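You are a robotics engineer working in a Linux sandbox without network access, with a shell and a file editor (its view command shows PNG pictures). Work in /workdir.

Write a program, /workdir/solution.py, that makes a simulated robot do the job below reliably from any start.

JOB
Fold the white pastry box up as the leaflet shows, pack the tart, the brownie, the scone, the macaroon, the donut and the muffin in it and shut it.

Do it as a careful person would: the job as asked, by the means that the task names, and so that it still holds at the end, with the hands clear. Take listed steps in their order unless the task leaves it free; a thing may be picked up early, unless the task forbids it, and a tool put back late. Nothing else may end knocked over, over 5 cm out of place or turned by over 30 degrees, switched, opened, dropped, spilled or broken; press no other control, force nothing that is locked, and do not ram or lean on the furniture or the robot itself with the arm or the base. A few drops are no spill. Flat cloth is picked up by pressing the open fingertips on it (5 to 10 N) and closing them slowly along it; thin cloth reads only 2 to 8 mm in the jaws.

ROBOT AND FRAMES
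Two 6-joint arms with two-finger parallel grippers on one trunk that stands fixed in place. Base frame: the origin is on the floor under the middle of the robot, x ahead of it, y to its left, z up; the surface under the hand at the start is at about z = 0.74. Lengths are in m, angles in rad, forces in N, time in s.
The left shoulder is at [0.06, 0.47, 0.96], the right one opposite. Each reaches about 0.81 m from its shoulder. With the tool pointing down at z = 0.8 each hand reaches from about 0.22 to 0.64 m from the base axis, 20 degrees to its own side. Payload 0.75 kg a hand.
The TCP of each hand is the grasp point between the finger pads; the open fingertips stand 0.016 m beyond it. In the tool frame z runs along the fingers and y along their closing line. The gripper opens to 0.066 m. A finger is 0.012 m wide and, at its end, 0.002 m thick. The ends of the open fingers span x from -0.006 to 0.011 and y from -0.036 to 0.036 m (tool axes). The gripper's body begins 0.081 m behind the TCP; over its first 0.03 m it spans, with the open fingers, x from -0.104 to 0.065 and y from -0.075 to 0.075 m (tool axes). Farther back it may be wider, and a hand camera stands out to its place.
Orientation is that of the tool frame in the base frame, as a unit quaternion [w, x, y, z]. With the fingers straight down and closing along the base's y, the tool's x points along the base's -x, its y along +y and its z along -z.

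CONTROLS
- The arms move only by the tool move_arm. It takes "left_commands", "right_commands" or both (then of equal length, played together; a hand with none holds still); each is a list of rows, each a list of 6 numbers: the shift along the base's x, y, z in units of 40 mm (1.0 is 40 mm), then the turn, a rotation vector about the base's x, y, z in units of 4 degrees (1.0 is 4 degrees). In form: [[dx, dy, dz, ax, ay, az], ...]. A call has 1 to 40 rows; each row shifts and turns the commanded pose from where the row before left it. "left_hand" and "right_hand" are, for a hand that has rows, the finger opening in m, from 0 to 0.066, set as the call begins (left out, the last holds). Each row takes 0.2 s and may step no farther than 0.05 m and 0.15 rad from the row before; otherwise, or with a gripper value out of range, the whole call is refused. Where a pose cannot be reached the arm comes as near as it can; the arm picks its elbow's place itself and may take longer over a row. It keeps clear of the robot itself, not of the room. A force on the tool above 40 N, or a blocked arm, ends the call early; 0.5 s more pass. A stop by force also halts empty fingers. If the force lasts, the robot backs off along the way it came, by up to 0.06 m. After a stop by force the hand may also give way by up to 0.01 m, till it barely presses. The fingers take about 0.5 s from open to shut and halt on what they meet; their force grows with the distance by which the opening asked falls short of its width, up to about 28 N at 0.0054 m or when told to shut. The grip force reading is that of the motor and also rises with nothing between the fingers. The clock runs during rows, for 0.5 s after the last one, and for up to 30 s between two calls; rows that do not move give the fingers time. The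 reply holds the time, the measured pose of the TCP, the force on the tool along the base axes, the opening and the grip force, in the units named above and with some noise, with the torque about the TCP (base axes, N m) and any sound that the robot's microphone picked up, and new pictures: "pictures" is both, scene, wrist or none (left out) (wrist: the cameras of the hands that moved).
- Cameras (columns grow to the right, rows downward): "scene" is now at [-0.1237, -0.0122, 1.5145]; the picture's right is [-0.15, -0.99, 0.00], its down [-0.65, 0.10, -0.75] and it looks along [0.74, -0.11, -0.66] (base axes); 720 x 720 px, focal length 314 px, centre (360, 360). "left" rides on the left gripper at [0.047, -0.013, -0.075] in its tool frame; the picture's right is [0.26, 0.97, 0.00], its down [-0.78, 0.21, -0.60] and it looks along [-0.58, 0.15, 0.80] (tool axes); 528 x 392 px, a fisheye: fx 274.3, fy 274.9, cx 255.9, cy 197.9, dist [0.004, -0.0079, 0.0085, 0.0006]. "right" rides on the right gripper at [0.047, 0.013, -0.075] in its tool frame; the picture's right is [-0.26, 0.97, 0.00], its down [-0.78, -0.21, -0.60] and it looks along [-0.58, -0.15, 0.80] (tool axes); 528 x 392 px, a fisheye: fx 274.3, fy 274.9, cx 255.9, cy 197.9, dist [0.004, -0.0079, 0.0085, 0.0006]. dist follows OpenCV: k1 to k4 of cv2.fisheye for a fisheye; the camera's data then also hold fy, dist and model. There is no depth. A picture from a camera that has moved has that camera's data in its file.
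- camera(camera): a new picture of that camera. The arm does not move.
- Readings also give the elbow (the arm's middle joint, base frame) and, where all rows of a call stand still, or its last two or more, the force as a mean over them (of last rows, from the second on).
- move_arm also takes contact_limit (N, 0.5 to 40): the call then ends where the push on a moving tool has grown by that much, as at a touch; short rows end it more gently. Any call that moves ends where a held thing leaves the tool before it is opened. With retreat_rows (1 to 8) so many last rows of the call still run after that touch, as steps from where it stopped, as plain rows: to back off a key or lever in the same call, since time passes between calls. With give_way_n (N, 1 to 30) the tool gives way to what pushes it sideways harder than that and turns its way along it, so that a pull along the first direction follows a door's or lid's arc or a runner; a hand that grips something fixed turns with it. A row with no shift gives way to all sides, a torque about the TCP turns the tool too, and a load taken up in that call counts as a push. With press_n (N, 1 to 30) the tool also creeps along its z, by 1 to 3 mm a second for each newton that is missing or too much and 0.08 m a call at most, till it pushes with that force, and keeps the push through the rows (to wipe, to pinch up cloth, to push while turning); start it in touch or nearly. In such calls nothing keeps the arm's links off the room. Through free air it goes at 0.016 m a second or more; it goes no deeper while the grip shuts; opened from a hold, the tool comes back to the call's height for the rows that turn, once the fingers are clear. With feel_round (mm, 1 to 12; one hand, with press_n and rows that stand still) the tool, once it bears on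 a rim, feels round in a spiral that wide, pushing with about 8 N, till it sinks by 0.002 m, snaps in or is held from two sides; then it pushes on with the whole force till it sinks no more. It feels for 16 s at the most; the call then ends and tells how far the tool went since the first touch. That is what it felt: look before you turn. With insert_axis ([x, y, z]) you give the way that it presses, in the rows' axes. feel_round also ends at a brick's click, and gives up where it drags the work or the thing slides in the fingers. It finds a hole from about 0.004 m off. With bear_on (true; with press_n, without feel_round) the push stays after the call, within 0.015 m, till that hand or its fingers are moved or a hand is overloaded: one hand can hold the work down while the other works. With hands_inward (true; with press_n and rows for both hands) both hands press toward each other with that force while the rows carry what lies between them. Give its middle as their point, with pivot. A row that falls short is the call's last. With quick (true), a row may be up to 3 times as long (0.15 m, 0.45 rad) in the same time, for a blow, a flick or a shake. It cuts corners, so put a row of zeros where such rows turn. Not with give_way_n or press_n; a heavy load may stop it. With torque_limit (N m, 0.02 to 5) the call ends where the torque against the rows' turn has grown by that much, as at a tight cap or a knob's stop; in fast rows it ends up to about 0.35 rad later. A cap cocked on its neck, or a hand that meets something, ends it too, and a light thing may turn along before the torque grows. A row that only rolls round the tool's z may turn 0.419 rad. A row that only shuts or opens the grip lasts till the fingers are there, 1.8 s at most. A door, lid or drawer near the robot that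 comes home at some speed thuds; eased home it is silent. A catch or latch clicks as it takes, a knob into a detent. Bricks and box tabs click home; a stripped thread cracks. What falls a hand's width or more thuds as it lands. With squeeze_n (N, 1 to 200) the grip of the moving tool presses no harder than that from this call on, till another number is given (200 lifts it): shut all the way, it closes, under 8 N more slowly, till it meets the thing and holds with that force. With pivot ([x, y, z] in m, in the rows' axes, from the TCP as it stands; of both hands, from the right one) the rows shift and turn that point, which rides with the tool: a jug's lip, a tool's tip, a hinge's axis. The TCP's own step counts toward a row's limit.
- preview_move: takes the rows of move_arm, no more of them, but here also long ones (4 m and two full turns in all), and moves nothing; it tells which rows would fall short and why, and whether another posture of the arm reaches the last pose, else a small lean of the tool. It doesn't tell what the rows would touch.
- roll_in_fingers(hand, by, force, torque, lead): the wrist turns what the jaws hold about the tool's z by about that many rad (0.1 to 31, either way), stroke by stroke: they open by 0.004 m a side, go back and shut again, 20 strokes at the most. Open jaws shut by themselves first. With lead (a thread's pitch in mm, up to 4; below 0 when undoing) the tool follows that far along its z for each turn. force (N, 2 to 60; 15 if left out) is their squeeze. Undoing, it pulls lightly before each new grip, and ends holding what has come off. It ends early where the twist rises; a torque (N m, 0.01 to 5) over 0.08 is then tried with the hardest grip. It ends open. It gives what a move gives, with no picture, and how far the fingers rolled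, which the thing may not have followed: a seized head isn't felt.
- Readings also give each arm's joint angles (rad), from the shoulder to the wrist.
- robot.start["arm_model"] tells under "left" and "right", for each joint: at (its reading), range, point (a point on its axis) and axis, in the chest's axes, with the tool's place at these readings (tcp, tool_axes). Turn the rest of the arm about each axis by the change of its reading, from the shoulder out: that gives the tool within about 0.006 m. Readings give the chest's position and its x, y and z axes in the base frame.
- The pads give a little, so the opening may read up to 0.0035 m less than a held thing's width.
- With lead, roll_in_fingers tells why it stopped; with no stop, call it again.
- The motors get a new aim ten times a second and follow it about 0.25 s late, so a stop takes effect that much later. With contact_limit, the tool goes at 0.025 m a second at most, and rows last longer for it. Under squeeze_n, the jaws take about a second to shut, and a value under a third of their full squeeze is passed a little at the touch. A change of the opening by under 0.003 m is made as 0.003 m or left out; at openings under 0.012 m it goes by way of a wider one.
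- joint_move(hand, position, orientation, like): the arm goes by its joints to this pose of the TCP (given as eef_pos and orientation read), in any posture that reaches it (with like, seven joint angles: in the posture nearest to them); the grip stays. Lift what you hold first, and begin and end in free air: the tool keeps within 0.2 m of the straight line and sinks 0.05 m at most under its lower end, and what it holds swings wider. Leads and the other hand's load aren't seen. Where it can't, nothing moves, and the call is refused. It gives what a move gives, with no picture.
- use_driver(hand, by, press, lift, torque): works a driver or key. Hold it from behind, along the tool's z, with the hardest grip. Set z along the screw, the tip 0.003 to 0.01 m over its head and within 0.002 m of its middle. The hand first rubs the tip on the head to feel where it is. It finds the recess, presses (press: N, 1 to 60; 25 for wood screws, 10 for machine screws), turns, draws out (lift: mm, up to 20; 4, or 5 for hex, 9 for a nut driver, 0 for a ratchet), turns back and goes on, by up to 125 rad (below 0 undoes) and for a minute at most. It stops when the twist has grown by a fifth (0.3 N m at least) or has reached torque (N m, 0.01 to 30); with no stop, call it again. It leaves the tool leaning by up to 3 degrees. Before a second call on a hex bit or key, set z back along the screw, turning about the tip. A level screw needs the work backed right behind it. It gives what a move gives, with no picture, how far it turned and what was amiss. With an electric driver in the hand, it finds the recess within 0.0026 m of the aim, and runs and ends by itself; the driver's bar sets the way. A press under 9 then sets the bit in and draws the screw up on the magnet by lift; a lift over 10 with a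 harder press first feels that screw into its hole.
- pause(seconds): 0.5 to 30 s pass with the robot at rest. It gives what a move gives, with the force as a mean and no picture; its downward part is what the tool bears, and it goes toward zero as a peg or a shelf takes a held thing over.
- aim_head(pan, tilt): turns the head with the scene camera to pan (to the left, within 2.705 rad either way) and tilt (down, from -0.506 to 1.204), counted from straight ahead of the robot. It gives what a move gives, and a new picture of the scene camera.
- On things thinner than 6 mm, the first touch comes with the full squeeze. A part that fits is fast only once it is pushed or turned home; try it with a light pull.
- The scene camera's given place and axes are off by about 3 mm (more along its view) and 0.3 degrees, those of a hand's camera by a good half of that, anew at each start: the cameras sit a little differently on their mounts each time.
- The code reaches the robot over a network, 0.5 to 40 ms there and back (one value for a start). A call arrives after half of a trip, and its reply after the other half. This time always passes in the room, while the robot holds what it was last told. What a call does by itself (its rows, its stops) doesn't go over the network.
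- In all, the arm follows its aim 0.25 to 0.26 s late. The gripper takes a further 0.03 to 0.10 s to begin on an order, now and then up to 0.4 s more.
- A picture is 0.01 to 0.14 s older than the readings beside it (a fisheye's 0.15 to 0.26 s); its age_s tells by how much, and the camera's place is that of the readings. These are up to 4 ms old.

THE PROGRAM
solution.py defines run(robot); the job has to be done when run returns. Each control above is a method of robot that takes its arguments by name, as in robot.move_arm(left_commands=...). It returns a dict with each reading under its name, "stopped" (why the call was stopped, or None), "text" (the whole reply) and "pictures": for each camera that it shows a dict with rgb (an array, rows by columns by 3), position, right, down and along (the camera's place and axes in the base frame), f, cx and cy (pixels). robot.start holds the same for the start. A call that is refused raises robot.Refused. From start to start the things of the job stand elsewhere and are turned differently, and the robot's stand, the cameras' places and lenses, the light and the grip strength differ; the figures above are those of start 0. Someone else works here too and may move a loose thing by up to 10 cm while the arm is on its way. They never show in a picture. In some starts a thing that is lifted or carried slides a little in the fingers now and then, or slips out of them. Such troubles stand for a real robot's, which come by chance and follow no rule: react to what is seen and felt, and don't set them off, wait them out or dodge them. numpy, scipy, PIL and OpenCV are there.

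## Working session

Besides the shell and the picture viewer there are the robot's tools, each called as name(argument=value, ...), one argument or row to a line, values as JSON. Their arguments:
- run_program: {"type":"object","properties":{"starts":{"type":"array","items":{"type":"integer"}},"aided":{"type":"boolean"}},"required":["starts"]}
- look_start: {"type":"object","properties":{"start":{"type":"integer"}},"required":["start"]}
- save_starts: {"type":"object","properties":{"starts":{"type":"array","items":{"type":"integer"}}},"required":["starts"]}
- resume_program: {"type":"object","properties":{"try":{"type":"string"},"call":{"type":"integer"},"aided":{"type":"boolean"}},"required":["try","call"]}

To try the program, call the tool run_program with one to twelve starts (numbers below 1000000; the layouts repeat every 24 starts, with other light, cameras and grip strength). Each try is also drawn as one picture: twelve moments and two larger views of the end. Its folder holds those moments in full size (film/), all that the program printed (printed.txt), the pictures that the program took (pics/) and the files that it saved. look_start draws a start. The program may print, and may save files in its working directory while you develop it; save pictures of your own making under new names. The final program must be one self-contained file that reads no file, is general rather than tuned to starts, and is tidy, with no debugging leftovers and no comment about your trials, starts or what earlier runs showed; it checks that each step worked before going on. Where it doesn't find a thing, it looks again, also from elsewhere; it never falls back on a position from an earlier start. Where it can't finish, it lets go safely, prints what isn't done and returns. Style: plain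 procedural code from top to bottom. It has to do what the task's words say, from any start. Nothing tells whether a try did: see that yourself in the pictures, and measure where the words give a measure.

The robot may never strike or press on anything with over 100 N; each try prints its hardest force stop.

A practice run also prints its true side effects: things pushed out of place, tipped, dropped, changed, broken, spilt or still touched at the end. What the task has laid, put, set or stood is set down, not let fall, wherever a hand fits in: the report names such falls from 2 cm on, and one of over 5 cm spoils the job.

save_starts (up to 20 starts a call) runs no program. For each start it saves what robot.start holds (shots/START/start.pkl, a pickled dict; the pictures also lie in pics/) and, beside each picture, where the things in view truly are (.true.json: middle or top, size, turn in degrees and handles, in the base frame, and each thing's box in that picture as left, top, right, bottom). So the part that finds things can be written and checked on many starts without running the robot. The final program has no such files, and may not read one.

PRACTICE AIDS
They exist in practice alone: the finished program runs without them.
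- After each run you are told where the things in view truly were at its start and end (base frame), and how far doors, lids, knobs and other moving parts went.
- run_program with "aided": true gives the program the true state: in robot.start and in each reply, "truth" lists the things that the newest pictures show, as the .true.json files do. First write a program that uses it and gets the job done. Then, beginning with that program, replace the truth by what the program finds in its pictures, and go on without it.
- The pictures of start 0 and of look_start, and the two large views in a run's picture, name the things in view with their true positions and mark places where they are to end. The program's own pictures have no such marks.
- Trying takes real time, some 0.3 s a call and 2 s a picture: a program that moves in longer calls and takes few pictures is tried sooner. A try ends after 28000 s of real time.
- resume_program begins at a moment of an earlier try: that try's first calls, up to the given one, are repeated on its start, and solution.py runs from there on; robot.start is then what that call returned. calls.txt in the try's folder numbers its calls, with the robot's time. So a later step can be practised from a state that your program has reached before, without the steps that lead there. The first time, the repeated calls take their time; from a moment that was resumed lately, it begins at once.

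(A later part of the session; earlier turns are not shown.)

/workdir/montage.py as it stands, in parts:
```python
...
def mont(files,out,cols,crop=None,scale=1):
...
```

```bash
cd /workdir && cat dev/p2_model.py
```

```text
# ---------------------------------------------------------------- the box
# Box frame: origin in the middle of the floor, +y toward the lid, z up from the table.
# A panel: parent, a point on its crease, the way it reaches from there, its outline when flat.

SIDE_X, EAR_Y, END_Y, WALL = 0.101, 0.102, 0.1045, 0.052
LID_X, LID_START, LID_END = 0.0975, 0.1565, 0.3585


def rectangle(half_width, y0, y1):
    return [(-half_width, y0), (half_width, y0), (half_width, y1), (-half_width, y1)]


def build_panels():
    panels = {
        'floor': (None, (0, 0), (0, 1), rectangle(SIDE_X, -END_Y, END_Y)),
        'front': ('floor', (0, -END_Y), (0, -1), rectangle(0.1015, -END_Y, -0.1565)),
        'top': ('front', (0, -0.1565), (0, -1), rectangle(0.0995, -0.1565, -0.1612)),
        'inner': ('top', (0, -0.1612), (0, -1), rectangle(0.099, -0.1612, -0.2105)),
        'back': ('floor', (0, END_Y), (0, 1), rectangle(0.1015, END_Y, LID_START)),
        'lid': ('back', (0, LID_START), (0, 1), rectangle(LID_X, LID_START, LID_END)),
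        'flap': ('lid', (0, LID_END), (0, 1), [(-0.095, LID_END), (0.095, LID_END), (0.081, 0.4025), (-0.081, 0.4025)]),
    }
    for s, tag in ((-1, '-'), (1, '+')):
        shapes = {
            'side': ('floor', (SIDE_X, 0), (1, 0), [(SIDE_X, -EAR_Y), (0.153, -EAR_Y), (0.153, EAR_Y), (SIDE_X, EAR_Y)]),
            'front ear': ('side' + tag, (0.127, -EAR_Y), (0, -1),
                          [(0.103, -EAR_Y), (0.153, -EAR_Y), (0.153, -0.14), (0.142, -0.16), (0.103, -0.16)]),
            'back ear': ('side' + tag, (0.127, EAR_Y), (0, 1),
                         [(0.103, EAR_Y), (0.153, EAR_Y), (0.153, 0.138), (0.142, 0.1585), (0.103, 0.1585)]),
            'wing': ('lid', (LID_X, 0.258), (1, 0),
                     [(LID_X, 0.162), (LID_X, 0.353), (0.1405, 0.337), (0.1405, 0.21), (0.125, 0.182), (0.11, 0.167)]),
        }
        for name, (parent, crease, reach, outline) in shapes.items():
            panels[name + tag] = (parent, (s * crease[0], crease[1]), (s * reach[0], reach[1]),
                                  [(s * x, y) for x, y in outline])
    return panels


PANELS = build_panels()
HINGES = [name for name in PANELS if name != 'floor']


def inside_outline(outline, points):
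    """Whether flat points lie in a convex outline."""
    a = np.array(outline)
    edge = np.roll(a, -1, 0) - a
    rel = points[..., None, :] - a
    cross = edge[:, 0] * rel[..., 1] - edge[:, 1] * rel[..., 0]
    return (cross >= 0).all(-1) | (cross <= 0).all(-1)


def build_marks(spacing=0.006):
    """Points along the panels' outlines: panel, place, direction, outward normal, and the panel
    that lies beyond the point on the flat blank, if there is one."""
    marks = []
    for name, (parent, crease, reach, outline) in PANELS.items():
        corners = np.array(outline)
        for a, b in zip(corners, np.roll(corners, -1, 0)):
            length = np.linalg.norm(b - a)
            along = (b - a) / length
            normal = np.array([along[1], -along[0]])
            normal *= np.sign(normal @ (a - corners.mean(0)))
            for d in np.arange(0.004, length - 0.003, spacing):
                p = a + along * d
                beyond = [n for n in PANELS if n != name and inside_outline(PANELS[n][3], p + normal * 0.004)]
                marks.append((name, p, along, normal, beyond[0] if beyond else ''))
    return {key: np.array([m[i] for m in marks]) for i, key in enumerate(('panel', 'at', 'along', 'out', 'beyond'))}


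MARKS = build_marks()


def panel_frames(box, angles):
    """Rotation and shift of each panel, from the flat blank to the base frame."""
    frames = {'floor': (about_z(box[2]), np.array([box[0], box[1], TABLE + CARD / 2]))}
    for name, angle in zip(HINGES, angles):
        parent, crease, reach, _ = PANELS[name]
        axis, pivot = np.array([reach[1], -reach[0], 0.0]), np.array([crease[0], crease[1], 0.0])
        k = np.array([[0, 0, axis[1]], [0, 0, -axis[0]], [-axis[1], axis[0], 0.0]])
        fold = np.eye(3) + np.sin(angle) * k + (1 - np.cos(angle)) * k @ k
        rotation, shift = frames[parent]
        frames[name] = (rotation @ fold, shift + rotation @ (pivot - fold @ pivot))
    return frames


def place_marks(frames, chosen, key='at'):
    placed = np.zeros((len(chosen), 3))
    names = MARKS['panel'][chosen]
    for name in set(names):
        rotation, shift = frames[name]
        mine = names == name
        placed[mine] = MARKS[key][chosen[mine]] @ rotation[:, :2].T + (shift if key == 'at' else 0)
    return placed


# ---------------------------------------------------------------- what is known, and how well
# One vector holds the arms' joint offsets and camera tilts, the scene camera's error,
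# the box's pose, its crease angles, and the chance error of the picture at hand.

ARM = {'left': np.arange(0, 14), 'right': np.arange(14, 28)}
SCENE, BOX, CHANCE = np.arange(28, 34), np.arange(34, 37), np.arange(37, 43)
CREASE = {name: 43 + i for i, name in enumerate(HINGES)}
CREASES = np.array(list(CREASE.values()))


def start_estimate():
    spread = np.full(43 + len(HINGES), 0.002)
    for hand in HANDS:
        spread[ARM[hand]] = [0.02, 0.015, 0.015, 0.05, 0.05, 0.05] + [0.004] * 3 + [0.0015] * 3 + [0.001, 0.002]
    spread[SCENE] = [0.004] * 3 + [0.006] * 3
    state['x'], state['cov'] = np.zeros(len(spread)), np.diag(spread ** 2)


def loosen(indices, spread):
    state['cov'][indices, indices] += np.square(spread)


def reset(indices, value, spread):
    state['x'][indices] = value
    state['cov'][indices, :] = 0
    state['cov'][:, indices] = 0
    state['cov'][indices, indices] = np.square(spread)


def joint_error(hand, q, x):
    error = x[ARM[hand]][:6].copy()
    error[1:3] += x[ARM[hand]][12:14] * (gravity_torque(hand, q)[1:3] - [6.0, 3.5])
    return error


def true_pose(hand, q, x=None):
    x = state['x'] if x is None else x
    tcp, tool = forward(hand, q + joint_error(hand, q, x))
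    return tcp + x[ARM[hand]][9:12], tool


def joints_for(hand, tcp, tool, near):
    x = state['x']
    q = inverse(hand, tcp - x[ARM[hand]][9:12], tool, near)
    return q - joint_error(hand, q, x)


def place_camera(view, x):
    """Put the view's camera where the estimate x has it."""
    camera = view['camera']
    if camera == 'scene':
        pos, axes = view['given'][0] + x[SCENE[:3]], view['given'][1] @ from_rotvec(x[SCENE[3:]]).T
    else:
        tcp, tool = true_pose(camera, view['joints'][camera], x)
        mount_pos, mount_axes = state['mount'][camera]
        pos, axes = tcp + tool @ mount_pos, mount_axes @ from_rotvec(x[ARM[camera]][6:9]).T @ tool.T
    view['pos'], view['axes'] = pos + x[CHANCE[:3]], axes @ from_rotvec(x[CHANCE[3:]]).T


def finger_edges(opening):
    """Points on the outline of the two fingertips in the tool frame, with direction and outward side."""
    points, along, outward = [], [], []
    for s in (1, -1):
        near, far = np.array([0.0093, s * (opening / 2 - 0.0002), 0.016]), np.array([-0.0009, s * (opening / 2 - 0.0002), 0.016])
        edges = ((near, far, (0, 0, 1), 0.25, 0.75), (near, near + [0.0046, s * 0.0181, -0.03], (1, s, 0), 0.1, 0.7),
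                 (far, far + [-0.0106, s * 0.0028, -0.03], (-1, -s, 0), 0.1, 0.7))
        for a, b, side, first, last in edges:
            for t in np.linspace(first, last, 9):
                points.append(a + t * (b - a))
                along.append(unit(b - a))
                outward.append(side)
    return np.array(points), np.array(along), np.array(outward, float)


def find_mount(view):
    """The hand camera's pose in the tool frame, from where it sees its own open fingertips."""
    hand = view['camera']
    tcp, tool = forward(hand, view['joints'][hand])
    nominal = tool.T @ (view['given'][0] - tcp)
    local = dict(view, pos=nominal, axes=view['given'][1] @ tool)
    grey = cv2.GaussianBlur(np.sqrt(view['rgb'].mean(2)), (0, 0), 0.7)
    points, along, outward = finger_edges(view['opening'][hand])
    shift = np.zeros(3)
    for reach in (14, 9, 5, 3, 2):
        local['pos'] = nominal + shift
        pixels, normals = picture_normals(local, points, along, outward)
        offsets = np.arange(-reach, reach + 0.1, 0.5)
        line = pixels[:, None] + offsets[:, None] * normals[:, None]
        offset, height, good = peak(sample(grey, line + normals[:, None]) - sample(grey, line - normals[:, None]), offsets)
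        good &= height > 1
        seen = pixels + offset[:, None] * normals

        def misfit(s):
            local['pos'] = nominal + s
            return np.r_[((to_pixels(local, points) - seen) * normals).sum(1)[good], s / 0.004]

        shift = least_squares(misfit, shift, loss='cauchy', f_scale=max(0.5, reach / 5), x_scale=0.001).x
    return nominal + shift, local['axes']


def prepare(view):
    """Filtered pictures: card against wood, plain brightness, and where no dark thing is near."""
    if 'card' not in view:
        logs = np.log(view['rgb'] + 8)
        blur = 0.6 if view['camera'] == 'scene' else 0.9
        grey = view['rgb'].mean(2)
        view['card'] = cv2.GaussianBlur(view['rgb'][..., 2] - 0.6 * view['rgb'][..., 0], (0, 0), blur)
        view['grey'] = cv2.GaussianBlur(logs.mean(2), (0, 0), blur)
        view['level'] = np.percentile(grey, 90)
        view['card'] *= 200 / view['level']
        light = (cv2.GaussianBlur(grey, (0, 0), 1) > 0.4 * view['level']).astype(np.uint8)
        view['clear'] = cv2.erode(light, np.ones((3, 3) if view['camera'] == 'scene' else (7, 7)),
                                  borderType=cv2.BORDER_CONSTANT, borderValue=0)
    return view


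def hidden_by_box(view, frames, points, margin=0.004):
    """Whether a panel lies between the camera and each point."""
    hidden = np.zeros(len(points), bool)
    back = view['pos'] - points
    length = np.linalg.norm(back, axis=1)
    for name, (rotation, shift) in frames.items():
        start, way = (points - shift) @ rotation, back @ rotation
        t = -start[:, 2] / np.where(np.abs(way[:, 2]) < 1e-9, 1e-9, way[:, 2])
        hidden |= (t * length > margin) & (t < 1) & inside_outline(PANELS[name][3], start[:, :2] + t[:, None] * way[:, :2])
    return hidden


def measure_marks(view, x, reach):
    """Look for the box's edges and creases within `reach` pixels of where x puts them."""
    place_camera(view, x)
    frames = panel_frames(x[BOX], x[CREASES])
    everything = np.arange(len(MARKS['panel']))
    points = place_marks(frames, everything)
    along, out = place_marks(frames, everything, 'along'), place_marks(frames, everything, 'out')
    pixels, normals = picture_normals(view, points, along, out)
    rays = unit(points - view['pos'])
    usable = (rays @ view['axes'][2] > 0.3) & ~hidden_by_box(view, frames, points)
    past = points + 3 * rays * 0.1 + 0.008 * (out - rays * (out * rays).sum(1, keepdims=True))
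    over_card = hidden_by_box(view, frames, past, 0.0)
    child = np.array([n != '' and PANELS[n][0] == p for p, n in zip(MARKS['panel'], MARKS['beyond'])])
    bend = np.array([abs(x[CREASE[n]]) if c else 9.0 for c, n in zip(child, MARKS['beyond'])])
    valley = child & (bend < 0.1) & ~np.isin(MARKS['beyond'], ('top', 'inner', 'front'))
    outline = ~over_card
    offsets = np.arange(-reach, reach + 0.1, 0.5)
    line = pixels[:, None] + offsets[:, None] * normals[:, None]
    n = normals[:, None]
    step = sample(view['card'], line - n) - sample(view['card'], line + n)
    width = np.clip(0.005 * view['focal'][0] / np.linalg.norm(points - view['pos'], axis=1), 2, 8)[:, None, None]
    dip = np.minimum(sample(view['grey'], line - width * n), sample(view['grey'], line + width * n)) - sample(view['grey'], line)
    scores = np.where(outline[:, None], step / 8, dip / 0.012) * sample(view['clear'], line, 0)
    offset, height, good = peak(scores, offsets)
    wanted = usable & (sample(view['clear'], pixels, 0) > 0) & (outline | (valley & (reach <= 5)))
    chosen = np.flatnonzero(wanted & good & (height > 1))
    seen = (pixels + offset[:, None] * normals)[chosen]
    return chosen, seen, normals[chosen], np.where(outline, 1.0, 2.0)[chosen], wanted


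def fit_view(view, reaches=(8, 5, 3, 2), first=None):
    """Refine the estimate with one picture. Returns which marks were wanted and which were met."""
    prepare(view)
    scene = view['camera'] == 'scene'
    reset(CHANCE, 0, [0.0005] * 3 + [0.001] * 3 if scene else [0.0006] * 3 + [0.002] * 3)
    prior, information = state['x'].copy(), np.linalg.inv(state['cov'])
    x = prior.copy() if first is None else first.copy()
    free = [i for i in CREASES if state['cov'][i, i] > 0.01 ** 2]
    active = np.r_[SCENE if scene else ARM[view['camera']], BOX, CHANCE, free].astype(int)
    for reach in reaches:
        chosen, seen, normals, noise, wanted = measure_marks(view, x, reach)

        def misfit(y):
            place_camera(view, y)
            pixels = to_pixels(view, place_marks(panel_frames(y[BOX], y[CREASES]), chosen))
            return ((pixels - seen) * normals).sum(1) / noise

        residual = misfit(x)
        slope = np.zeros((len(chosen), len(x)))
        for i in active:
            y = x.copy()
            y[i] += 1e-5
            slope[:, i] = (misfit(y) - residual) / 1e-5
        change = np.zeros(len(x))
        for scale in (max(0.7, reach / 2), max(0.7, reach / 3), max(0.6, reach / 5), max(0.5, reach / 6)):
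            weight = 1 / (1 + ((residual + slope @ change) / scale) ** 2) / 2.0 ** 2
            total = information + slope.T @ (slope * weight[:, None])
            change = np.linalg.solve(total, information @ (prior - x) - slope.T @ (weight * residual))
        x = x + change
    met = np.zeros(len(wanted), bool)
    met[chosen[np.abs(misfit(x)) < 1.2]] = True
    place_camera(view, x)
    view['fit'] = (x, np.linalg.inv(total))
    view['wanted'], view['met'] = wanted, met
    return met.sum(), met.sum() / max(wanted.sum(), 1)


def accept(view):
    state['x'], state['cov'] = view['fit'][0].copy(), view['fit'][1].copy()
    state['x'][CHANCE] = 0


def edge_field(view, blur):
    """Gradient of the card picture, blurred, with strong edges capped and dark things left out."""
    card = prepare(view)['card']
    gradient = np.stack([cv2.Sobel(card, cv2.CV_32F, 1, 0), cv2.Sobel(card, cv2.CV_32F, 0, 1)], -1) / 8
    size = np.linalg.norm(gradient, axis=-1, keepdims=True)
    gradient *= view['clear'][..., None] * np.clip(size - 2, 0, 6) / np.maximum(size, 1e-6) / 6
    return cv2.GaussianBlur(gradient, (0, 0), blur)


def rough_aim(view):
    """Turn a hand camera's view until the blank's outline meets the picture's edges."""
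    x = state['x'].copy()
    x[CHANCE] = 0
    place_camera(view, x)
    frames = panel_frames(x[BOX], x[CREASES])
    rim = np.flatnonzero(MARKS['beyond'] == '')
    points = place_marks(frames, rim)
    _, normals = picture_normals(view, points, place_marks(frames, rim, 'along'), place_marks(frames, rim, 'out'))
    field = edge_field(view, 3.5)
    steps = np.radians(np.arange(-9, 9.1, 1.2))
    turns = np.stack(np.meshgrid(steps, steps, steps[1::2]), -1).reshape(-1, 3) @ view['axes']
    pixels = to_pixels(view, view['pos'] + np.einsum('kji,nj->kni', from_rotvec(turns), points - view['pos']))
    score = -(sample(field[..., 0], pixels, 0) * normals[:, 0] + sample(field[..., 1], pixels, 0) * normals[:, 1]).sum(1)
    x[CHANCE[3:]] = turns[score.argmax()]
    return x


def find_blank(view):
    """Search the whole table for the flat blank's outline; returns its pose and the match's score."""
    cell, low = 0.005, np.array([-0.35, -0.9])
    grid = np.stack(np.meshgrid(np.arange(300), np.arange(400), indexing='ij'), -1) * cell + low
    points = np.dstack([grid, np.full(grid.shape[:2], TABLE)])
    pixels = to_pixels(view, points)
    ahead = (points - view['pos']) @ view['axes'][2] > 0.05
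    prepare(view)
    field = edge_field({'card': sample(view['card'], pixels), 'clear': sample(view['clear'], pixels, 0) * ahead}, 1.0)
    rim = MARKS['beyond'] == ''
    best = (-np.inf, None)
    for yaw in np.radians(np.arange(-180, 180, 2.0)):
        rotation = about_z(yaw)[:2, :2]
        cells, normals = np.round(MARKS['at'][rim] @ rotation.T / cell).astype(int), MARKS['out'][rim] @ rotation.T
        score = np.zeros((120, 220), np.float32)
        for (i, j), (nx, ny) in zip(cells[::2] + 90, normals[::2].astype(np.float32)):
            window = field[i:i + 120, j:j + 220]
            score -= window[..., 1] * nx + window[..., 0] * ny
        i, j = np.unravel_index(score.argmax(), score.shape)
        if score[i, j] > best[0]:
            best = (score[i, j], np.r_[grid[i + 90, j + 90], yaw])
    return best[1], best[0]
```

```bash
cd /workdir && cat dev/p3_move.py dev/dbg.py dev/e4.py; ls runs/009_start5 runs/009_start5/pics; cat montage.py
```

```text
# ---------------------------------------------------------------- moving the arms
# The joints sag and stick. Each command is therefore led by the sag, and by the friction band
# in the direction of travel; both are trimmed from what free moves really did.

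SAG = np.array([0.0, 0.0038, 0.0017, 0.0, 0.02, 0.0])
BAND_FIXED = np.array([0.0025, 0.004, 0.007, 0.0025, 0.0025, 0.0025])
BAND_PER_LOAD = np.array([0.0, 0.002, 0.0, 0.0, 0.0, 0.0])
TIP = np.array([0.004, 0.0, 0.016])
OPEN = 0.066


def start_arms(robot):
    reply = robot.start
    state['robot'], state['reply'], state['arm'] = robot, reply, {}
    for hand in HANDS:
        q = read_joints(reply, hand)
        aim = forward(hand, q - 0.4 * SAG * gravity_torque(hand, q))
        state['arm'][hand] = {'q': q, 'aim': aim, 'goal': forward(hand, q), 'opening': OPEN,
                              'trim': np.zeros((6, 2)), 'doubt': np.tile(np.diag([0.008 ** 2, 0.002 ** 2]), (6, 1, 1))}
        state['arm'][hand]['doubt'][1, 1, 1] = 0.004 ** 2


def pose_now(hand):
    return true_pose(hand, state['arm'][hand]['q'])


def tip_now(hand, point=TIP):
    tcp, tool = pose_now(hand)
    return tcp + tool @ point


def tool_axes(heading, toward=None, lean=0.0):
    """Fingers down with the camera facing `heading` (rad), then tipped by `lean` degrees toward a direction."""
    tool = about_z(heading) @ np.diag([-1.0, 1.0, -1.0])
    return tool if not lean else turn(np.cross(toward, UP), lean) @ tool


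def tip_pose(place, tool, point=TIP):
    """The pose that puts a point of the tool at a place."""
    return np.asarray(place) - tool @ point, tool


def fill_in(start, poses, step, degrees):
    rows = []
    for tcp, tool in poses:
        swing = rotvec(tool @ start[1].T)
        tip0, tip1 = start[0] + start[1] @ TIP, tcp + tool @ TIP
        n = max(1, int(np.ceil(max(np.linalg.norm(tip1 - tip0) / step, np.degrees(np.linalg.norm(swing)) / degrees) - 1e-6)))
        for k in range(1, n + 1):
            rows.append(tip_pose(tip0 + (tip1 - tip0) * k / n, from_rotvec(swing * k / n) @ start[1]))
        start = (tcp, tool)
    return rows


def sag_and_band(hand, q):
    load, trim = gravity_torque(hand, q), state['arm'][hand]['trim']
    return trim[:, 0] - SAG * load, np.maximum(BAND_FIXED + BAND_PER_LOAD * np.abs(load) + trim[:, 1], 0.001)


def plan_rows(hand, poses):
    """Rows that make the arm pass through the poses; and for each, its joints, travel sides and aim."""
    arm = state['arm'][hand]
    q, aim = arm['q'], arm['aim']
    lead, band = sag_and_band(hand, q)
    side = np.clip((inverse(hand, *aim, q) - q - lead) / band, -1, 1)
    plan = []
    for tcp, tool in poses:
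        wanted = joints_for(hand, tcp, tool, q)
        side = np.clip(side + (wanted - q) / 0.0015, -1, 1)
        q = wanted
        lead, band = sag_and_band(hand, q)
        target = forward(hand, q + lead + side * band)
        shift, swing = target[0] - aim[0], rotvec(target[1] @ aim[1].T)
        scale = min(1.0, 0.048 / max(np.linalg.norm(shift), 1e-9), 0.145 / max(np.linalg.norm(swing), 1e-9))
        row = np.round(np.r_[shift / 0.04, np.degrees(swing) / 4] * scale, 3)
        aim = (aim[0] + row[:3] * 0.04, from_rotvec(np.radians(row[3:] * 4)) @ aim[1])
        plan.append((row.tolist(), q, side, aim))
    return plan


def learn_friction(hand, wanted, side):
    arm = state['arm'][hand]
    for j in np.flatnonzero(np.abs(side) > 0.9):
        h = np.array([1.0, side[j]])
        gain = arm['doubt'][j] @ h / (h @ arm['doubt'][j] @ h + 0.0025 ** 2)
        arm['trim'][j] += gain * np.clip(wanted[j] - arm['q'][j], -0.03, 0.03)
        arm['doubt'][j] -= np.outer(gain, h @ arm['doubt'][j])


def take_reply(reply):
    state['reply'] = reply
    state['sounds'] = state.get('sounds', '') + ' '.join(line for line in reply['text'].split('\n') if 'click' in line or 'thud' in line)
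    for hand in HANDS:
        if hand + '_eef_pos' in reply:
            state['arm'][hand]['q'] = read_joints(reply, hand)
    return reply


def move(paths, grip=None, step=0.022, degrees=5.0, touching=(), wait=0, look=False, **options):
    """Take the hands in `paths` through their poses. `touching` names hands that may bear on something.
    Returns False if the robot stopped or fell short."""
    poses = {hand: fill_in(state['arm'][hand]['goal'], path, step, degrees) for hand, path in paths.items()}
    count = max(len(p) for p in poses.values()) + wait + (1 if look else 0)
    plans = {hand: plan_rows(hand, p + p[-1:] * (count - len(p))) for hand, p in poses.items()}
    for hand, opening in (grip or {}).items():
        options[hand + '_hand'] = state['arm'][hand]['opening'] = opening
    for first in range(0, count, 40):
        last = min(first + 40, count)
        rows = {hand + '_commands': [entry[0] for entry in plan[first:last]] for hand, plan in plans.items()}
        reply = take_reply(state['robot'].move_arm(pictures='wrist' if look and last == count else 'none', **rows, **options))
        short = 'out of reach' in reply['text'] or 'short by' in reply['text']
        for hand, plan in plans.items():
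            arm = state['arm'][hand]
            arm['aim'], arm['goal'] = plan[last - 1][3], poses[hand][min(last, len(poses[hand])) - 1]
            arm['doubt'][:, 0, 0] += 0.002 ** 2
            if reply['stopped'] or short:
                arm['aim'], arm['goal'] = forward(hand, arm['q'] + sag_and_band(hand, arm['q'])[0]), pose_now(hand)
                arm['doubt'][:, 0, 0] += 0.01 ** 2
            elif last == count and hand not in touching:
                learn_friction(hand, *plan[-1][1:3])
        if reply['stopped'] or short:
            return False
    return True


def snapshot(camera):
    reply = dict(state['reply'], **state['robot'].camera(camera=camera))
    return make_view(take_reply(reply), camera)


def box_point(x, y, z=0.0):
    """A place given in the box frame, z from the table."""
    box = state['x'][BOX]
    return about_z(box[2]) @ [x, y, z] + [box[0], box[1], TABLE]


def box_way(x, y, z=0.0):
    return about_z(state['x'][BOX[2]]) @ np.array([x, y, z], float)


def in_box(place):
    box = state['x'][BOX]
    return (np.asarray(place) - [box[0], box[1], TABLE]) @ about_z(box[2])


def box_heading(degrees):
    return state['x'][BOX[2]] + np.radians(degrees)


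import pickle, time
np.set_printoptions(linewidth=200, precision=1, suppress=True)
LOG = []
def parts(r):
    out=[]
    for t in r.get('truth',[]):
        n=t['name'].replace('white pastry box','').strip().replace('left ','-').replace('right ','+').replace(' wall','').replace('lid ','')
        if 'now' in t and abs(t['now'])>0.5: out.append(f"{n}={t['now']:.0f}")
        elif n=='': out.append(f"BOX{t['centre']} {t['yaw']:.0f} t{t['tilt']}")
    return ' | '.join(out)
_take=take_reply
def take_reply(reply):
    _take(reply); state['calls']=state.get('calls',0)+1
    if reply.get('pictures'): LOG.append((state['calls'],state.get('tag',''),reply,state['x'].copy(),state['cov'].copy()))
    extra=[l for l in reply['text'].split('\n') if l and not l.startswith(('left_','right_','chest','head','time','left joints','right joints'))]
    if extra or reply['stopped']: print('  !!',state['calls'],reply['stopped'],extra)
    return reply
def say(tag,hand,point=TIP):
    a=state['arm'][hand]; p,R=pose_now(hand); g=a['goal']; r=state['reply']
    print(state['calls'],tag,hand[0],'tip',in_box(p+R@point)*1000,'err',(p+R@point-g[0]-g[1]@point)@about_z(state['x'][BOX[2]])*1000,np.degrees(rotvec(R@g[1].T)),'F',np.array(r[hand+'_ft_force']).round(),'w%.1f/%.0f'%(r[hand+'_grip_width']*1000,r[hand+'_finger_force']),parts(r) if r.get('pictures') else '')
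def dump():
    pickle.dump((LOG,state['mount']),open('log.pkl','wb'))
def save_state():
    s={k:v for k,v in state.items() if k not in('robot','reply','views')}
    pickle.dump(s,open('state_%d.pkl'%state['calls'],'wb'))
def view_pose(hand,target,heading,lean,height):
    way=np.array([np.cos(heading),np.sin(heading),0]); tool=tool_axes(heading,way,lean)
    down=np.radians(26+lean)
    cam=np.array([target[0],target[1],TABLE+height])-way*height*np.tan(down)
    return cam-tool@state['mount'][hand][0],tool
def setup(robot):
    start_estimate(); start_arms(robot); state['calls']=0
    V={c:make_view(robot.start,c) for c in robot.start['pictures']}
    state['mount']={h:find_mount(V[h]) for h in HANDS}
    pose,sc=find_blank(V['scene']); reset(BOX,pose,[0.02,0.02,0.05])
    fit_view(V['scene'],(4,3,2,2)); accept(V['scene'])
    fit_view(V['left'],(12,8,5,3,2),rough_aim(V['left'])); accept(V['left'])
    for h in HANDS: state['arm'][h]['goal']=pose_now(h)
    for hand,looks in (('left',((0,0.1,-60,-10,0.26),(0,-0.05,-100,15,0.2),(0,0.05,0,-20,0.2),(0.0,0.2,20,0,0.2))),('right',((0,-0.08,80,15,0.24),(0,-0.1,40,25,0.19),(0,-0.13,110,25,0.17)))):
        for k,(x,y,hd,lean,ht) in enumerate(looks):
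            move({hand:[view_pose(hand,box_point(x,y),np.radians(hd),lean,ht)]},look=True)
            v=make_view(state['reply'],hand)
            f=fit_view(v,(12,8,5,3,2),rough_aim(v) if k==0 else None); accept(v); say('cal %d %.2f'%f,hand)
        print(hand,state['x'][ARM[hand]]*1000,state['x'][BOX]*1000,state['arm'][hand]['trim'].T.ravel()*1000)
def run(robot):
    setup(robot)
    move({'right':[(np.array([0.3,-0.2,0.95]),tool_axes(0.5))]})
    h='left'
    for s,y in ((1,0.05),(-1,0.05)):
        tool=tool_axes(box_heading(-90))
        inner=lambda w: np.array([0.004,-s*w/2,0.016])
        I=np.array([s*0.092,y,0])
        move({h:[tip_pose(box_point(*(I+[0,0,0.07])),tool,inner(OPEN))]},grip={h:OPEN}); say('above',h,inner(OPEN))
        for z in (0.015,0.008,0.002,-0.004):
            move({h:[tip_pose(box_point(*(I+[0,0,z])),tool,inner(OPEN))]},step=0.008,touching=[h] if z<0.005 else [],look=z<0); say('down',h,inner(OPEN))
        for w in (0.062,0.058):
            move({h:[tip_pose(box_point(*(I+[0,0,-0.004])),tool,inner(w))]},grip={h:w},step=0.002,touching=[h],look=True,wait=2); say('close',h,inner(w))
        for a,w in ((5,0.058),(10,0.058),(20,0.055),(30,0.055),(40,0.052)):
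            T=turn(box_way(0,-s),a)@tool
            move({h:[tip_pose(box_point(*(I+[0,0,-0.004])),T,inner(w))]},grip={h:w},degrees=2,touching=[h],look=True); say('tilt %d'%a,h,inner(w))
        move({h:[tip_pose(box_point(*(I+[0,0,-0.002])),T,inner(OPEN))]},grip={h:OPEN},touching=[h],wait=2,look=True); say('open',h,inner(OPEN))
        move({h:[tip_pose(box_point(*(I+[-s*0.02,0,0.08])),T,inner(OPEN))]},look=True); say('up',h,inner(OPEN))
    dump()
runs/009_start5:
calls.txt
film
film.png
log.pkl
pics
printed.txt
solution.py

runs/009_start5/pics:
000_left.json
000_left.png
000_right.json
000_right.png
000_scene.json
000_scene.png
001_left.json
001_left.png
003_left.json
003_left.png
004_left.json
004_left.png
006_left.json
006_left.png
007_right.json
007_right.png
009_right.json
009_right.png
010_right.json
010_right.png
018_left.json
018_left.png
019_left.json
019_left.png
021_left.json
021_left.png
022_left.json
022_left.png
023_left.json
023_left.png
024_left.json
024_left.png
026_left.json
026_left.png
027_left.json
027_left.png
028_left.json
028_left.png
029_left.json
029_left.png
036_left.json
036_left.png
037_left.json
037_left.png
038_left.json
038_left.png
039_left.json
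039_left.png
041_left.json
041_left.png
042_left.json
042_left.png
043_left.json
043_left.png
045_left.json
045_left.png
046_left.json
046_left.png
047_left.json
047_left.png
import sys
from PIL import Image
def mont(files,out,cols,crop=None,scale=1):
    ims=[Image.open(f).convert('RGB') for f in files]
    if crop: ims=[i.crop(crop) for i in ims]
    ims=[i.resize((int(i.width*scale),int(i.height*scale)),Image.LANCZOS) for i in ims]
    w=max(i.width for i in ims);h=max(i.height for i in ims)
    rows=(len(ims)+cols-1)//cols
    M=Image.new('RGB',(w*cols,h*rows))
    for k,i in enumerate(ims): M.paste(i,((k%cols)*w,(k//cols)*h))
    M.save(out)
```

```bash
cd /workdir && cat runs/009_start5/printed.txt | cut -c1-220; python -c "
from montage import mont
import glob
f=sorted(glob.glob('runs/009_start5/pics/*_left.png'))
print(len(f))
mont([f[i] for i in (5,6,7,8,10,12,15,16,17,18,19,21)],'pics/m1.png',4,scale=0.9)"
```

```text
1 cal 285 0.81 l tip [-18.9 143.7 167.4] err [-3.7  1.6  5.4] [-0.3  0.5  0.4] F [ 1. -1.  3.] w65.9/0 BOX[0.415, 0.226, 0.741] -4 t0
2 cal 123 0.70 l tip [ 22.8  57.1 123.3] err [1.3 0.7 0.4] [ 0.4 -0.  -0.1] F [-7.  1.  2.] w65.9/0 BOX[0.415, 0.226, 0.741] -4 t0
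3 cal 255 0.81 l tip [-13.2  58.8  99.1] err [-1.9 -1.   0.3] [-0.3 -0.5 -0. ] F [-9.  3.  1.] w65.9/0 BOX[0.415, 0.226, 0.741] -4 t0
4 cal 156 0.70 l tip [-50.9 188.3 108.8] err [ 2.5 -0.   0.4] [ 0.  -0.8 -0.3] F [ 9. -1. -2.] w65.9/0 BOX[0.415, 0.226, 0.741] -4 t0
left [-34.9   1.5   7.7 113.6  -7.4 -31.6   0.9  -2.2   0.7  -0.2  -0.7   0.3   0.2   0.3] [411.5 230.9 -60. ] [-2.  13.3 -0.5  2.  -3.2 -3.2 -0.2  0.4 -0.7  0.6  3.4  0.7]
5 cal 374 0.86 r tip [ -11.9 -216.6  176.1] err [-3.7  9.3 11.1] [ 4.3  2.2 -3.3] F [ -9. -11.  -1.] w65.9/0 BOX[0.415, 0.226, 0.741] -4 t0
6 cal 257 0.85 r tip [-107.2 -210.4  132.5] err [2.  5.4 5.1] [ 0.9 -0.6  0.5] F [ 4. 13. -1.] w65.9/0 BOX[0.415, 0.226, 0.741] -4 t0
7 cal 353 0.76 r tip [  61.1 -249.7  106.9] err [-0.3 -0.5 -0.4] [-0.4  0.5  0.1] F [-14. -12.  -1.] w65.9/0 BOX[0.415, 0.226, 0.741] -4 t0
right [ -6.5  -3.1  -0.1  61.  -29.8  34.2  -0.5  -0.7   0.   -0.2  -0.1   0.4  -0.1   0. ] [412.7 232.4 -55.8] [ 2.   6.9  6.3 -2.2 -5.3 -1.6  0.3  0.7  1.4 -0.6 -4.5  2.5]
9 above l tip [90.6 50.7 69.5] err [-1.4  0.7 -0.5] [-0.1  1.   0.5] F [-12.   4.   0.] w65.9/0 
10 down l tip [91.7 49.2 15.8] err [-0.3 -0.8  0.8] [-0.1  0.2 -0.6] F [ 3. -0.  4.] w65.9/0 
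11 down l tip [91.5 49.5  8.8] err [-0.5 -0.5  0.8] [ 0.1  0.2 -0.4] F [ 3. -1.  3.] w65.9/0 
12 down l tip [92.7 50.6  2.4] err [0.7 0.6 0.4] [-0.1 -0.2  0.2] F [ 3. -2.  3.] w65.9/0 
13 down l tip [92.8 50.4  1.3] err [0.8 0.4 5.3] [-0.2 -0.3  0.2] F [-13.   6.  11.] w65.9/0 BOX[0.416, 0.226, 0.741] -4 t0
14 close l tip [95.2 50.   1.1] err [ 3.2 -0.   5.1] [-0.4 -0.9  0. ] F [ 8. -2. 15.] w62.1/0 BOX[0.418, 0.225, 0.741] -4 t0
15 close l tip [96.  49.7  1.4] err [ 4.  -0.3  5.4] [-0.1 -0.8  0. ] F [12. -2. 12.] w57.8/0 BOX[0.419, 0.225, 0.741] -4 t0
16 tilt 5 l tip [95.7 49.8  1.7] err [ 3.7 -0.2  5.7] [-0.4 -1.  -0.1] F [12. -3. -1.] w58.1/0 BOX[0.418, 0.225, 0.741] -4 t0
17 tilt 10 l tip [95.7 49.7  1.8] err [ 3.7 -0.3  5.8] [-0.5 -0.9 -0.1] F [10. -2. -1.] w58.1/0 BOX[0.418, 0.225, 0.741] -4 t0
18 tilt 20 l tip [95.2 48.1  1.9] err [ 3.2 -1.9  5.9] [-0.9 -0.4 -0.3] F [10. -3. -1.] w54.8/0 BOX[0.418, 0.224, 0.741] -4 t0
19 tilt 30 l tip [93.4 47.1  2.3] err [ 1.4 -2.9  6.3] [-1.1  0.1 -0.7] F [ 9. -3. -2.] w54.5/0 BOX[0.417, 0.223, 0.741] -4 t0
20 tilt 40 l tip [90.2 46.1  2.3] err [-1.8 -3.9  6.3] [-1.   0.5 -0.7] F [ 7. -2.  2.] w51.0/0 BOX[0.415, 0.223, 0.741] -4 t0
21 open l tip [87.4 46.   2.1] err [-4.6 -4.   4.1] [-0.6  0.8 -1. ] F [-10.   3.  10.] w65.6/0 BOX[0.412, 0.224, 0.741] -4 t0
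22 up l tip [66.6 46.  77.8] err [-5.4 -4.  -2.2] [-0.8  1.  -0.9] F [ 7. -3. -6.] w65.9/0 BOX[0.411, 0.224, 0.741] -4 t0
23 above l tip [-89.2  55.   68.3] err [ 2.8  5.  -1.7] [1.1 0.1 0.4] F [ 6. -4. -5.] w65.9/0 
24 down l tip [-93.6  50.7  16.3] err [-1.6  0.7  1.3] [-0.1  0.  -0.3] F [ 2. -2.  5.] w65.9/0 
25 down l tip [-93.8  51.3   6.7] err [-1.8  1.3 -1.3] [0.3 0.4 0.1] F [-5.  4.  4.] w65.9/0 
26 down l tip [-92.4  50.8   2.9] err [-0.4  0.8  0.9] [0.4 0.1 0.1] F [-5.  5.  6.] w65.9/0 
27 down l tip [-89.9  49.4   2.5] err [ 2.1 -0.6  6.5] [-0.1 -0.4  0.3] F [-7.  5. 23.] w64.8/0 BOX[0.412, 0.224, 0.741] -4 t0
28 close l tip [-90.1  48.9   2.2] err [ 1.9 -1.1  6.2] [-0.4 -0.4  0.5] F [-13.   8.  22.] w62.9/4 BOX[0.414, 0.223, 0.741] -4 t0
29 close l tip [-90.3  48.4   2.3] err [ 1.7 -1.6  6.3] [-0.3 -0.5  0.5] F [-13.   6.  19.] w60.5/9 BOX[0.417, 0.223, 0.741] -4 t0
30 tilt 5 l tip [-88.6  48.4   2.6] err [ 3.4 -1.6  6.6] [-0.1 -0.8  0.5] F [-8.  3. 15.] w57.2/0 BOX[0.417, 0.223, 0.741] -4 t0
31 tilt 10 l tip [-88.6  48.2   2.9] err [ 3.4 -1.8  6.9] [ 0.1 -0.8  0.3] F [-7.  2. 16.] w57.0/0 BOX[0.417, 0.223, 0.741] -4 t0
32 tilt 20 l tip [-89.2  48.    2.9] err [ 2.8 -2.   6.9] [ 0.2 -1.   0.3] F [-6. -0. 15.] w53.2/0 BOX[0.416, 0.223, 0.741] -4 t0
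33 tilt 30 l tip [-89.7  48.1   3.4] err [ 2.3 -1.9  7.4] [ 0.6 -0.5  0.2] F [-6. -1. 14.] w55.1/0 BOX[0.416, 0.223, 0.741] -4 t0
34 tilt 40 l tip [-90.3  48.7   3.6] err [ 1.7 -1.3  7.6] [ 0.8 -0.3  0.2] F [-5. -1. 14.] w51.0/0 BOX[0.415, 0.224, 0.741] -4 t0
35 open l tip [-89.6  49.4   4.2] err [ 2.4 -0.6  6.2] [ 1.  -0.4  0.6] F [ 7. -6.  2.] w65.1/0 BOX[0.416, 0.224, 0.741] -4 t0
36 up l tip [-72.8  54.4  80.2] err [-0.8  4.4  0.2] [2.3 0.2 0.4] F [-2. -0. -6.] w65.9/0 BOX[0.416, 0.225, 0.741] -4 t0
25
```

View /workdir/pics/m1.png

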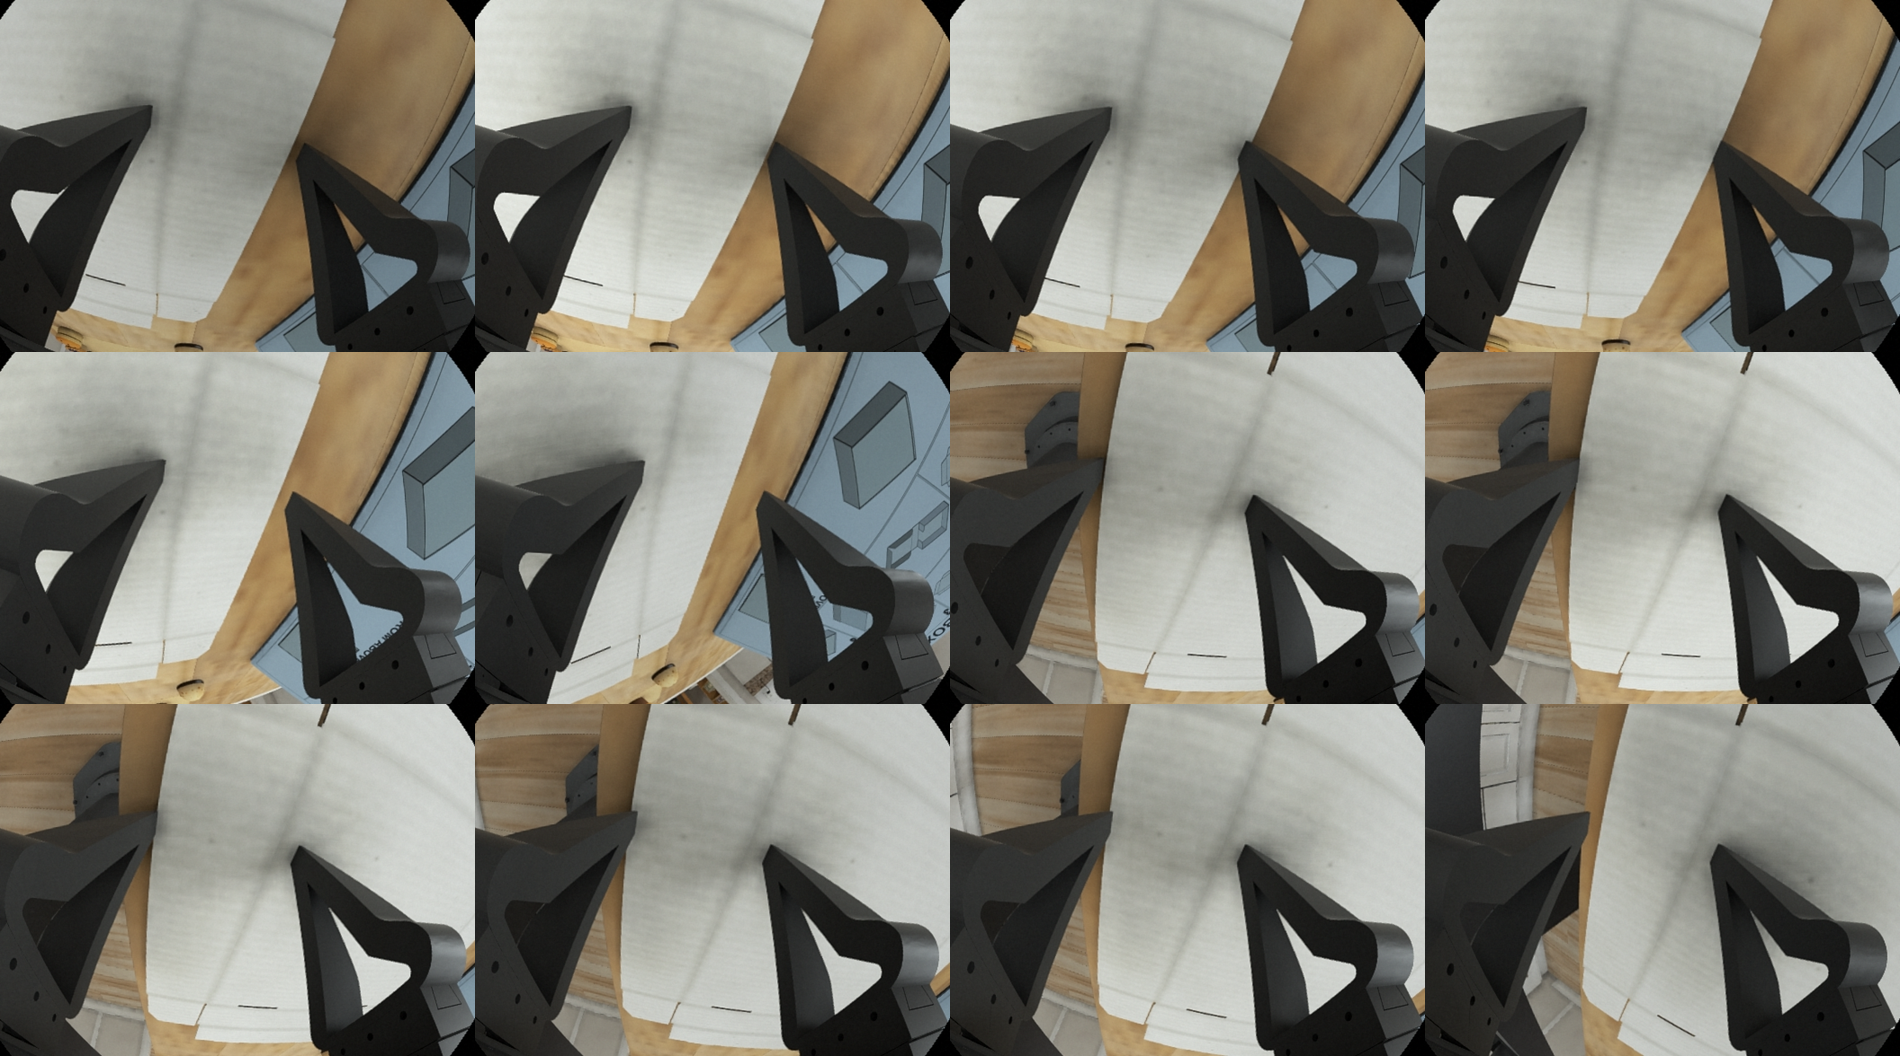

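look_start(
  start=5,
)

```text
time_s: 0.0
left_eef_pos: [0.337, 0.1105, 1.0487]
left_orientation: [-0.004, 0.0, 1.0, 0.006]
left_ft_force: [-0.5, 0.4, 0.1]
left_torque: [0.01, 0.02, 0.02]
left_grip_width: 0.0659
left_finger_force: 0.1
left_joint angles: [0.915, 0.347, 0.0, 1.136, 0.0, 1.674, 0.913]
left_elbow: [0.156, 0.3452, 1.222]
right_eef_pos: [0.363, -0.208, 1.0411]
right_orientation: [-0.004, -0.004, 1.0, -0.004]
right_ft_force: [-1.1, -0.4, 0.2]
right_torque: [0.01, -0.02, -0.01]
right_grip_width: 0.0659
right_finger_force: 0.0
right_joint angles: [0.714, 0.147, 0.0, 1.449, 0.0, 1.559, 0.707]
right_elbow: [0.1379, -0.4031, 1.248]
chest position: [0.0, 0.0, 0.9601]
chest axes: [[1.0, 0.0004, 0.0], [-0.0004, 1.0, 0.0], [0.0, 0.0, 1.0]]
head pan, tilt: [0.082, 1.096]
pictures: runs/010_start5/pics/000_scene.png, runs/010_start5/pics/000_right.png, runs/010_start5/pics/000_left.png
```

View /workdir/runs/010_start5/pics/000_scene.png

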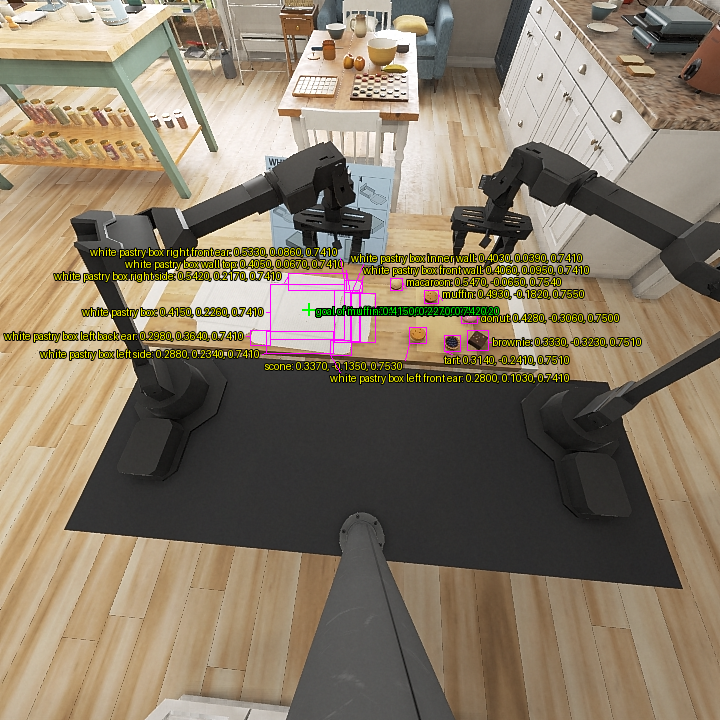

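```bash
cd /workdir && cat shots/5/*.true.json | head -120; ls shots/5 shots/5/pics; cat runs/006_start5/printed.txt | cut -c1-250 | tail -40
```

```text
shots/5:
pics
start.pkl

shots/5/pics:
000_left.json
000_left.png
000_left.true.json
000_right.json
000_right.png
000_right.true.json
000_scene.json
000_scene.png
000_scene.true.json
 l cmd [0.41 0.2  0.8 ] err [-0.8  0.4  6.9] [-0.7 -0.6  0.2] F [1.83, -1.83, 3.07] w 0.0   
press l cmd [0.41  0.2   0.775] err [-1.5  0.7  6.9] [-0.8 -0.6  0.1] F [1.67, -1.75, 3.44] w 0.0   
press l cmd [0.41  0.2   0.765] err [-1.5  0.8  7.3] [-0.8 -0.7  0.1] F [1.86, -1.61, 3.42] w 0.0   
press l cmd [0.41 0.2  0.76] err [-1.8  0.9  8.2] [-0.7 -0.6  0.2] F [1.74, -1.53, 3.24] w 0.0   
press l cmd [0.41  0.2   0.755] err [-1.7  1.1  6.9] [-0.8 -0.6  0.2] F [2.23, -2.1, 2.95] w 0.0   
press l cmd [0.41 0.2  0.75] err [-1.7  1.4 10.4] [-0.8 -0.6  0.1] F [-1.31, 0.31, 11.78] w 0.0   
press l cmd [0.41  0.2   0.745] err [-1.4  1.1 15.3] [-0.8 -0.7  0.1] F [-7.13, 5.28, 19.79] w 0.0   
press l cmd [0.41 0.2  0.74] err [-0.4  0.  20.4] [-1.1 -1.1  0. ] F [-8.62, 6.69, 27.18] w 0.0   
 r cmd [0.4    0.0064 0.8209] err [-4.  -6.6 -2. ] [-0.5  0.5 -0.4] F [-6.94, -8.11, 2.3] w 0.0659   
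press r cmd [0.4    0.0064 0.7909] err [-2.7 -4.3 -0.3] [-0.1  0.2 -0.3] F [-3.37, -3.94, 3.25] w 0.0659   
press r cmd [0.4    0.0064 0.7809] err [-2.5 -3.7  0.7] [-0.1  0.2 -0.3] F [-4.08, -4.38, 3.33] w 0.0659   
press r cmd [0.4    0.0064 0.7759] err [-2.6 -3.6  1. ] [-0.1  0.1 -0.3] F [-3.46, -4.48, 3.27] w 0.0659   
press r cmd [0.4    0.0064 0.7709] err [-2.5 -3.6  0.5] [-0.1  0.2 -0.3] F [-3.61, -4.13, 3.35] w 0.0659   
press r cmd [0.4    0.0064 0.7659] err [-2.9 -3.9  0.5] [-0.1  0.2 -0.3] F [-3.52, -4.53, 3.59] w 0.0659   
press r cmd [0.4    0.0064 0.7609] err [-2.7 -3.6  5.3] [ 0.1  0.3 -0.4] F [-6.95, -10.05, 9.49] w 0.0659   
 snap right BOX[0.417, 0.224, 0.741] yaw -4.0 tilt 0 | inner wall=-0 | wall top=-0 | front wall=0 | left side=0 | right side=0 | right front ear=0 | left front ear=0 | back wall=0
slide r cmd [0.4    0.0214 0.7639] err [ 0.9 -6.3  2.1] [ 0.  -0.3 -0.8] F [-8.85, -12.04, 6.58] w 0.0659   BOX[0.418, 0.224, 0.741] yaw -4.0 tilt 0 | inner wall=-0 | wall top=-0 | front wall=0 | left side=0 | right side=0 | right front ear=0 | left 
slide r cmd [0.4    0.0314 0.7639] err [ 0.8 -6.9  2. ] [ 0.  -0.4 -0.8] F [-7.97, -11.85, 5.85] w 0.0659   BOX[0.418, 0.224, 0.741] yaw -4.0 tilt 0 | inner wall=-0 | wall top=-0 | front wall=0 | left side=0 | right side=0 | right front ear=0 | left 
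slide r cmd [0.4    0.0414 0.7639] err [ 1.8 -8.1  2. ] [-0.1 -0.4 -0.7] F [-8.77, -14.17, 6.53] w 0.0659   BOX[0.418, 0.224, 0.741] yaw -4.0 tilt 0 | inner wall=-0 | wall top=-0 | front wall=0 | left side=0 | right side=0 | right front ear=0 | left 
slide r cmd [0.4    0.0514 0.7639] err [ 10.9 -15.    1.4] [-0.7 -0.9 -0.7] F [-10.35, -25.33, 11.47] w 0.0659   BOX[0.419, 0.227, 0.741] yaw -4.0 tilt 0 | inner wall=0 | wall top=0 | front wall=0 | left side=0 | right side=0 | right front ear=0 | le
lift r cmd [0.4    0.0544 0.7709] err [ 10.7 -18.   -5.7] [-1.2 -0.4 -1.1] F [-9.52, -23.58, 6.8] w 0.0659   BOX[0.419, 0.227, 0.741] yaw -4.0 tilt 0 | inner wall=0 | wall top=0 | front wall=0 | left side=0 | right side=0 | right front ear=0 | left f
lift r cmd [0.4    0.0544 0.7809] err [  6.3 -17.6 -15.8] [-1.8  0.4 -1. ] F [-1.09, -11.59, 3.2] w 0.0659   BOX[0.419, 0.227, 0.741] yaw -4.0 tilt 0 | inner wall=0 | wall top=0 | front wall=0 | left side=0 | right side=0 | right front ear=0 | left f
lift r cmd [0.4    0.0544 0.7909] err [  1.4 -17.2 -26.1] [-2.5  0.9 -0.8] F [0.37, -7.18, -2.67] w 0.0659   BOX[0.419, 0.227, 0.741] yaw -4.0 tilt 0 | inner wall=0 | wall top=0 | front wall=0 | left side=0 | right side=0 | left front ear=0 | right f
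lift r cmd [0.4    0.0544 0.8009] err [  1.2 -16.8 -30.9] [-2.6  1.  -0.7] F [0.99, -6.01, -5.45] w 0.0659   BOX[0.42, 0.227, 0.741] yaw -4.0 tilt 0 | inner wall=1 | wall top=1 | front wall=2 | left side=0 | right side=0 | left front ear=0 | right frcat: 'shots/5/*.true.json': No such file or directory
```

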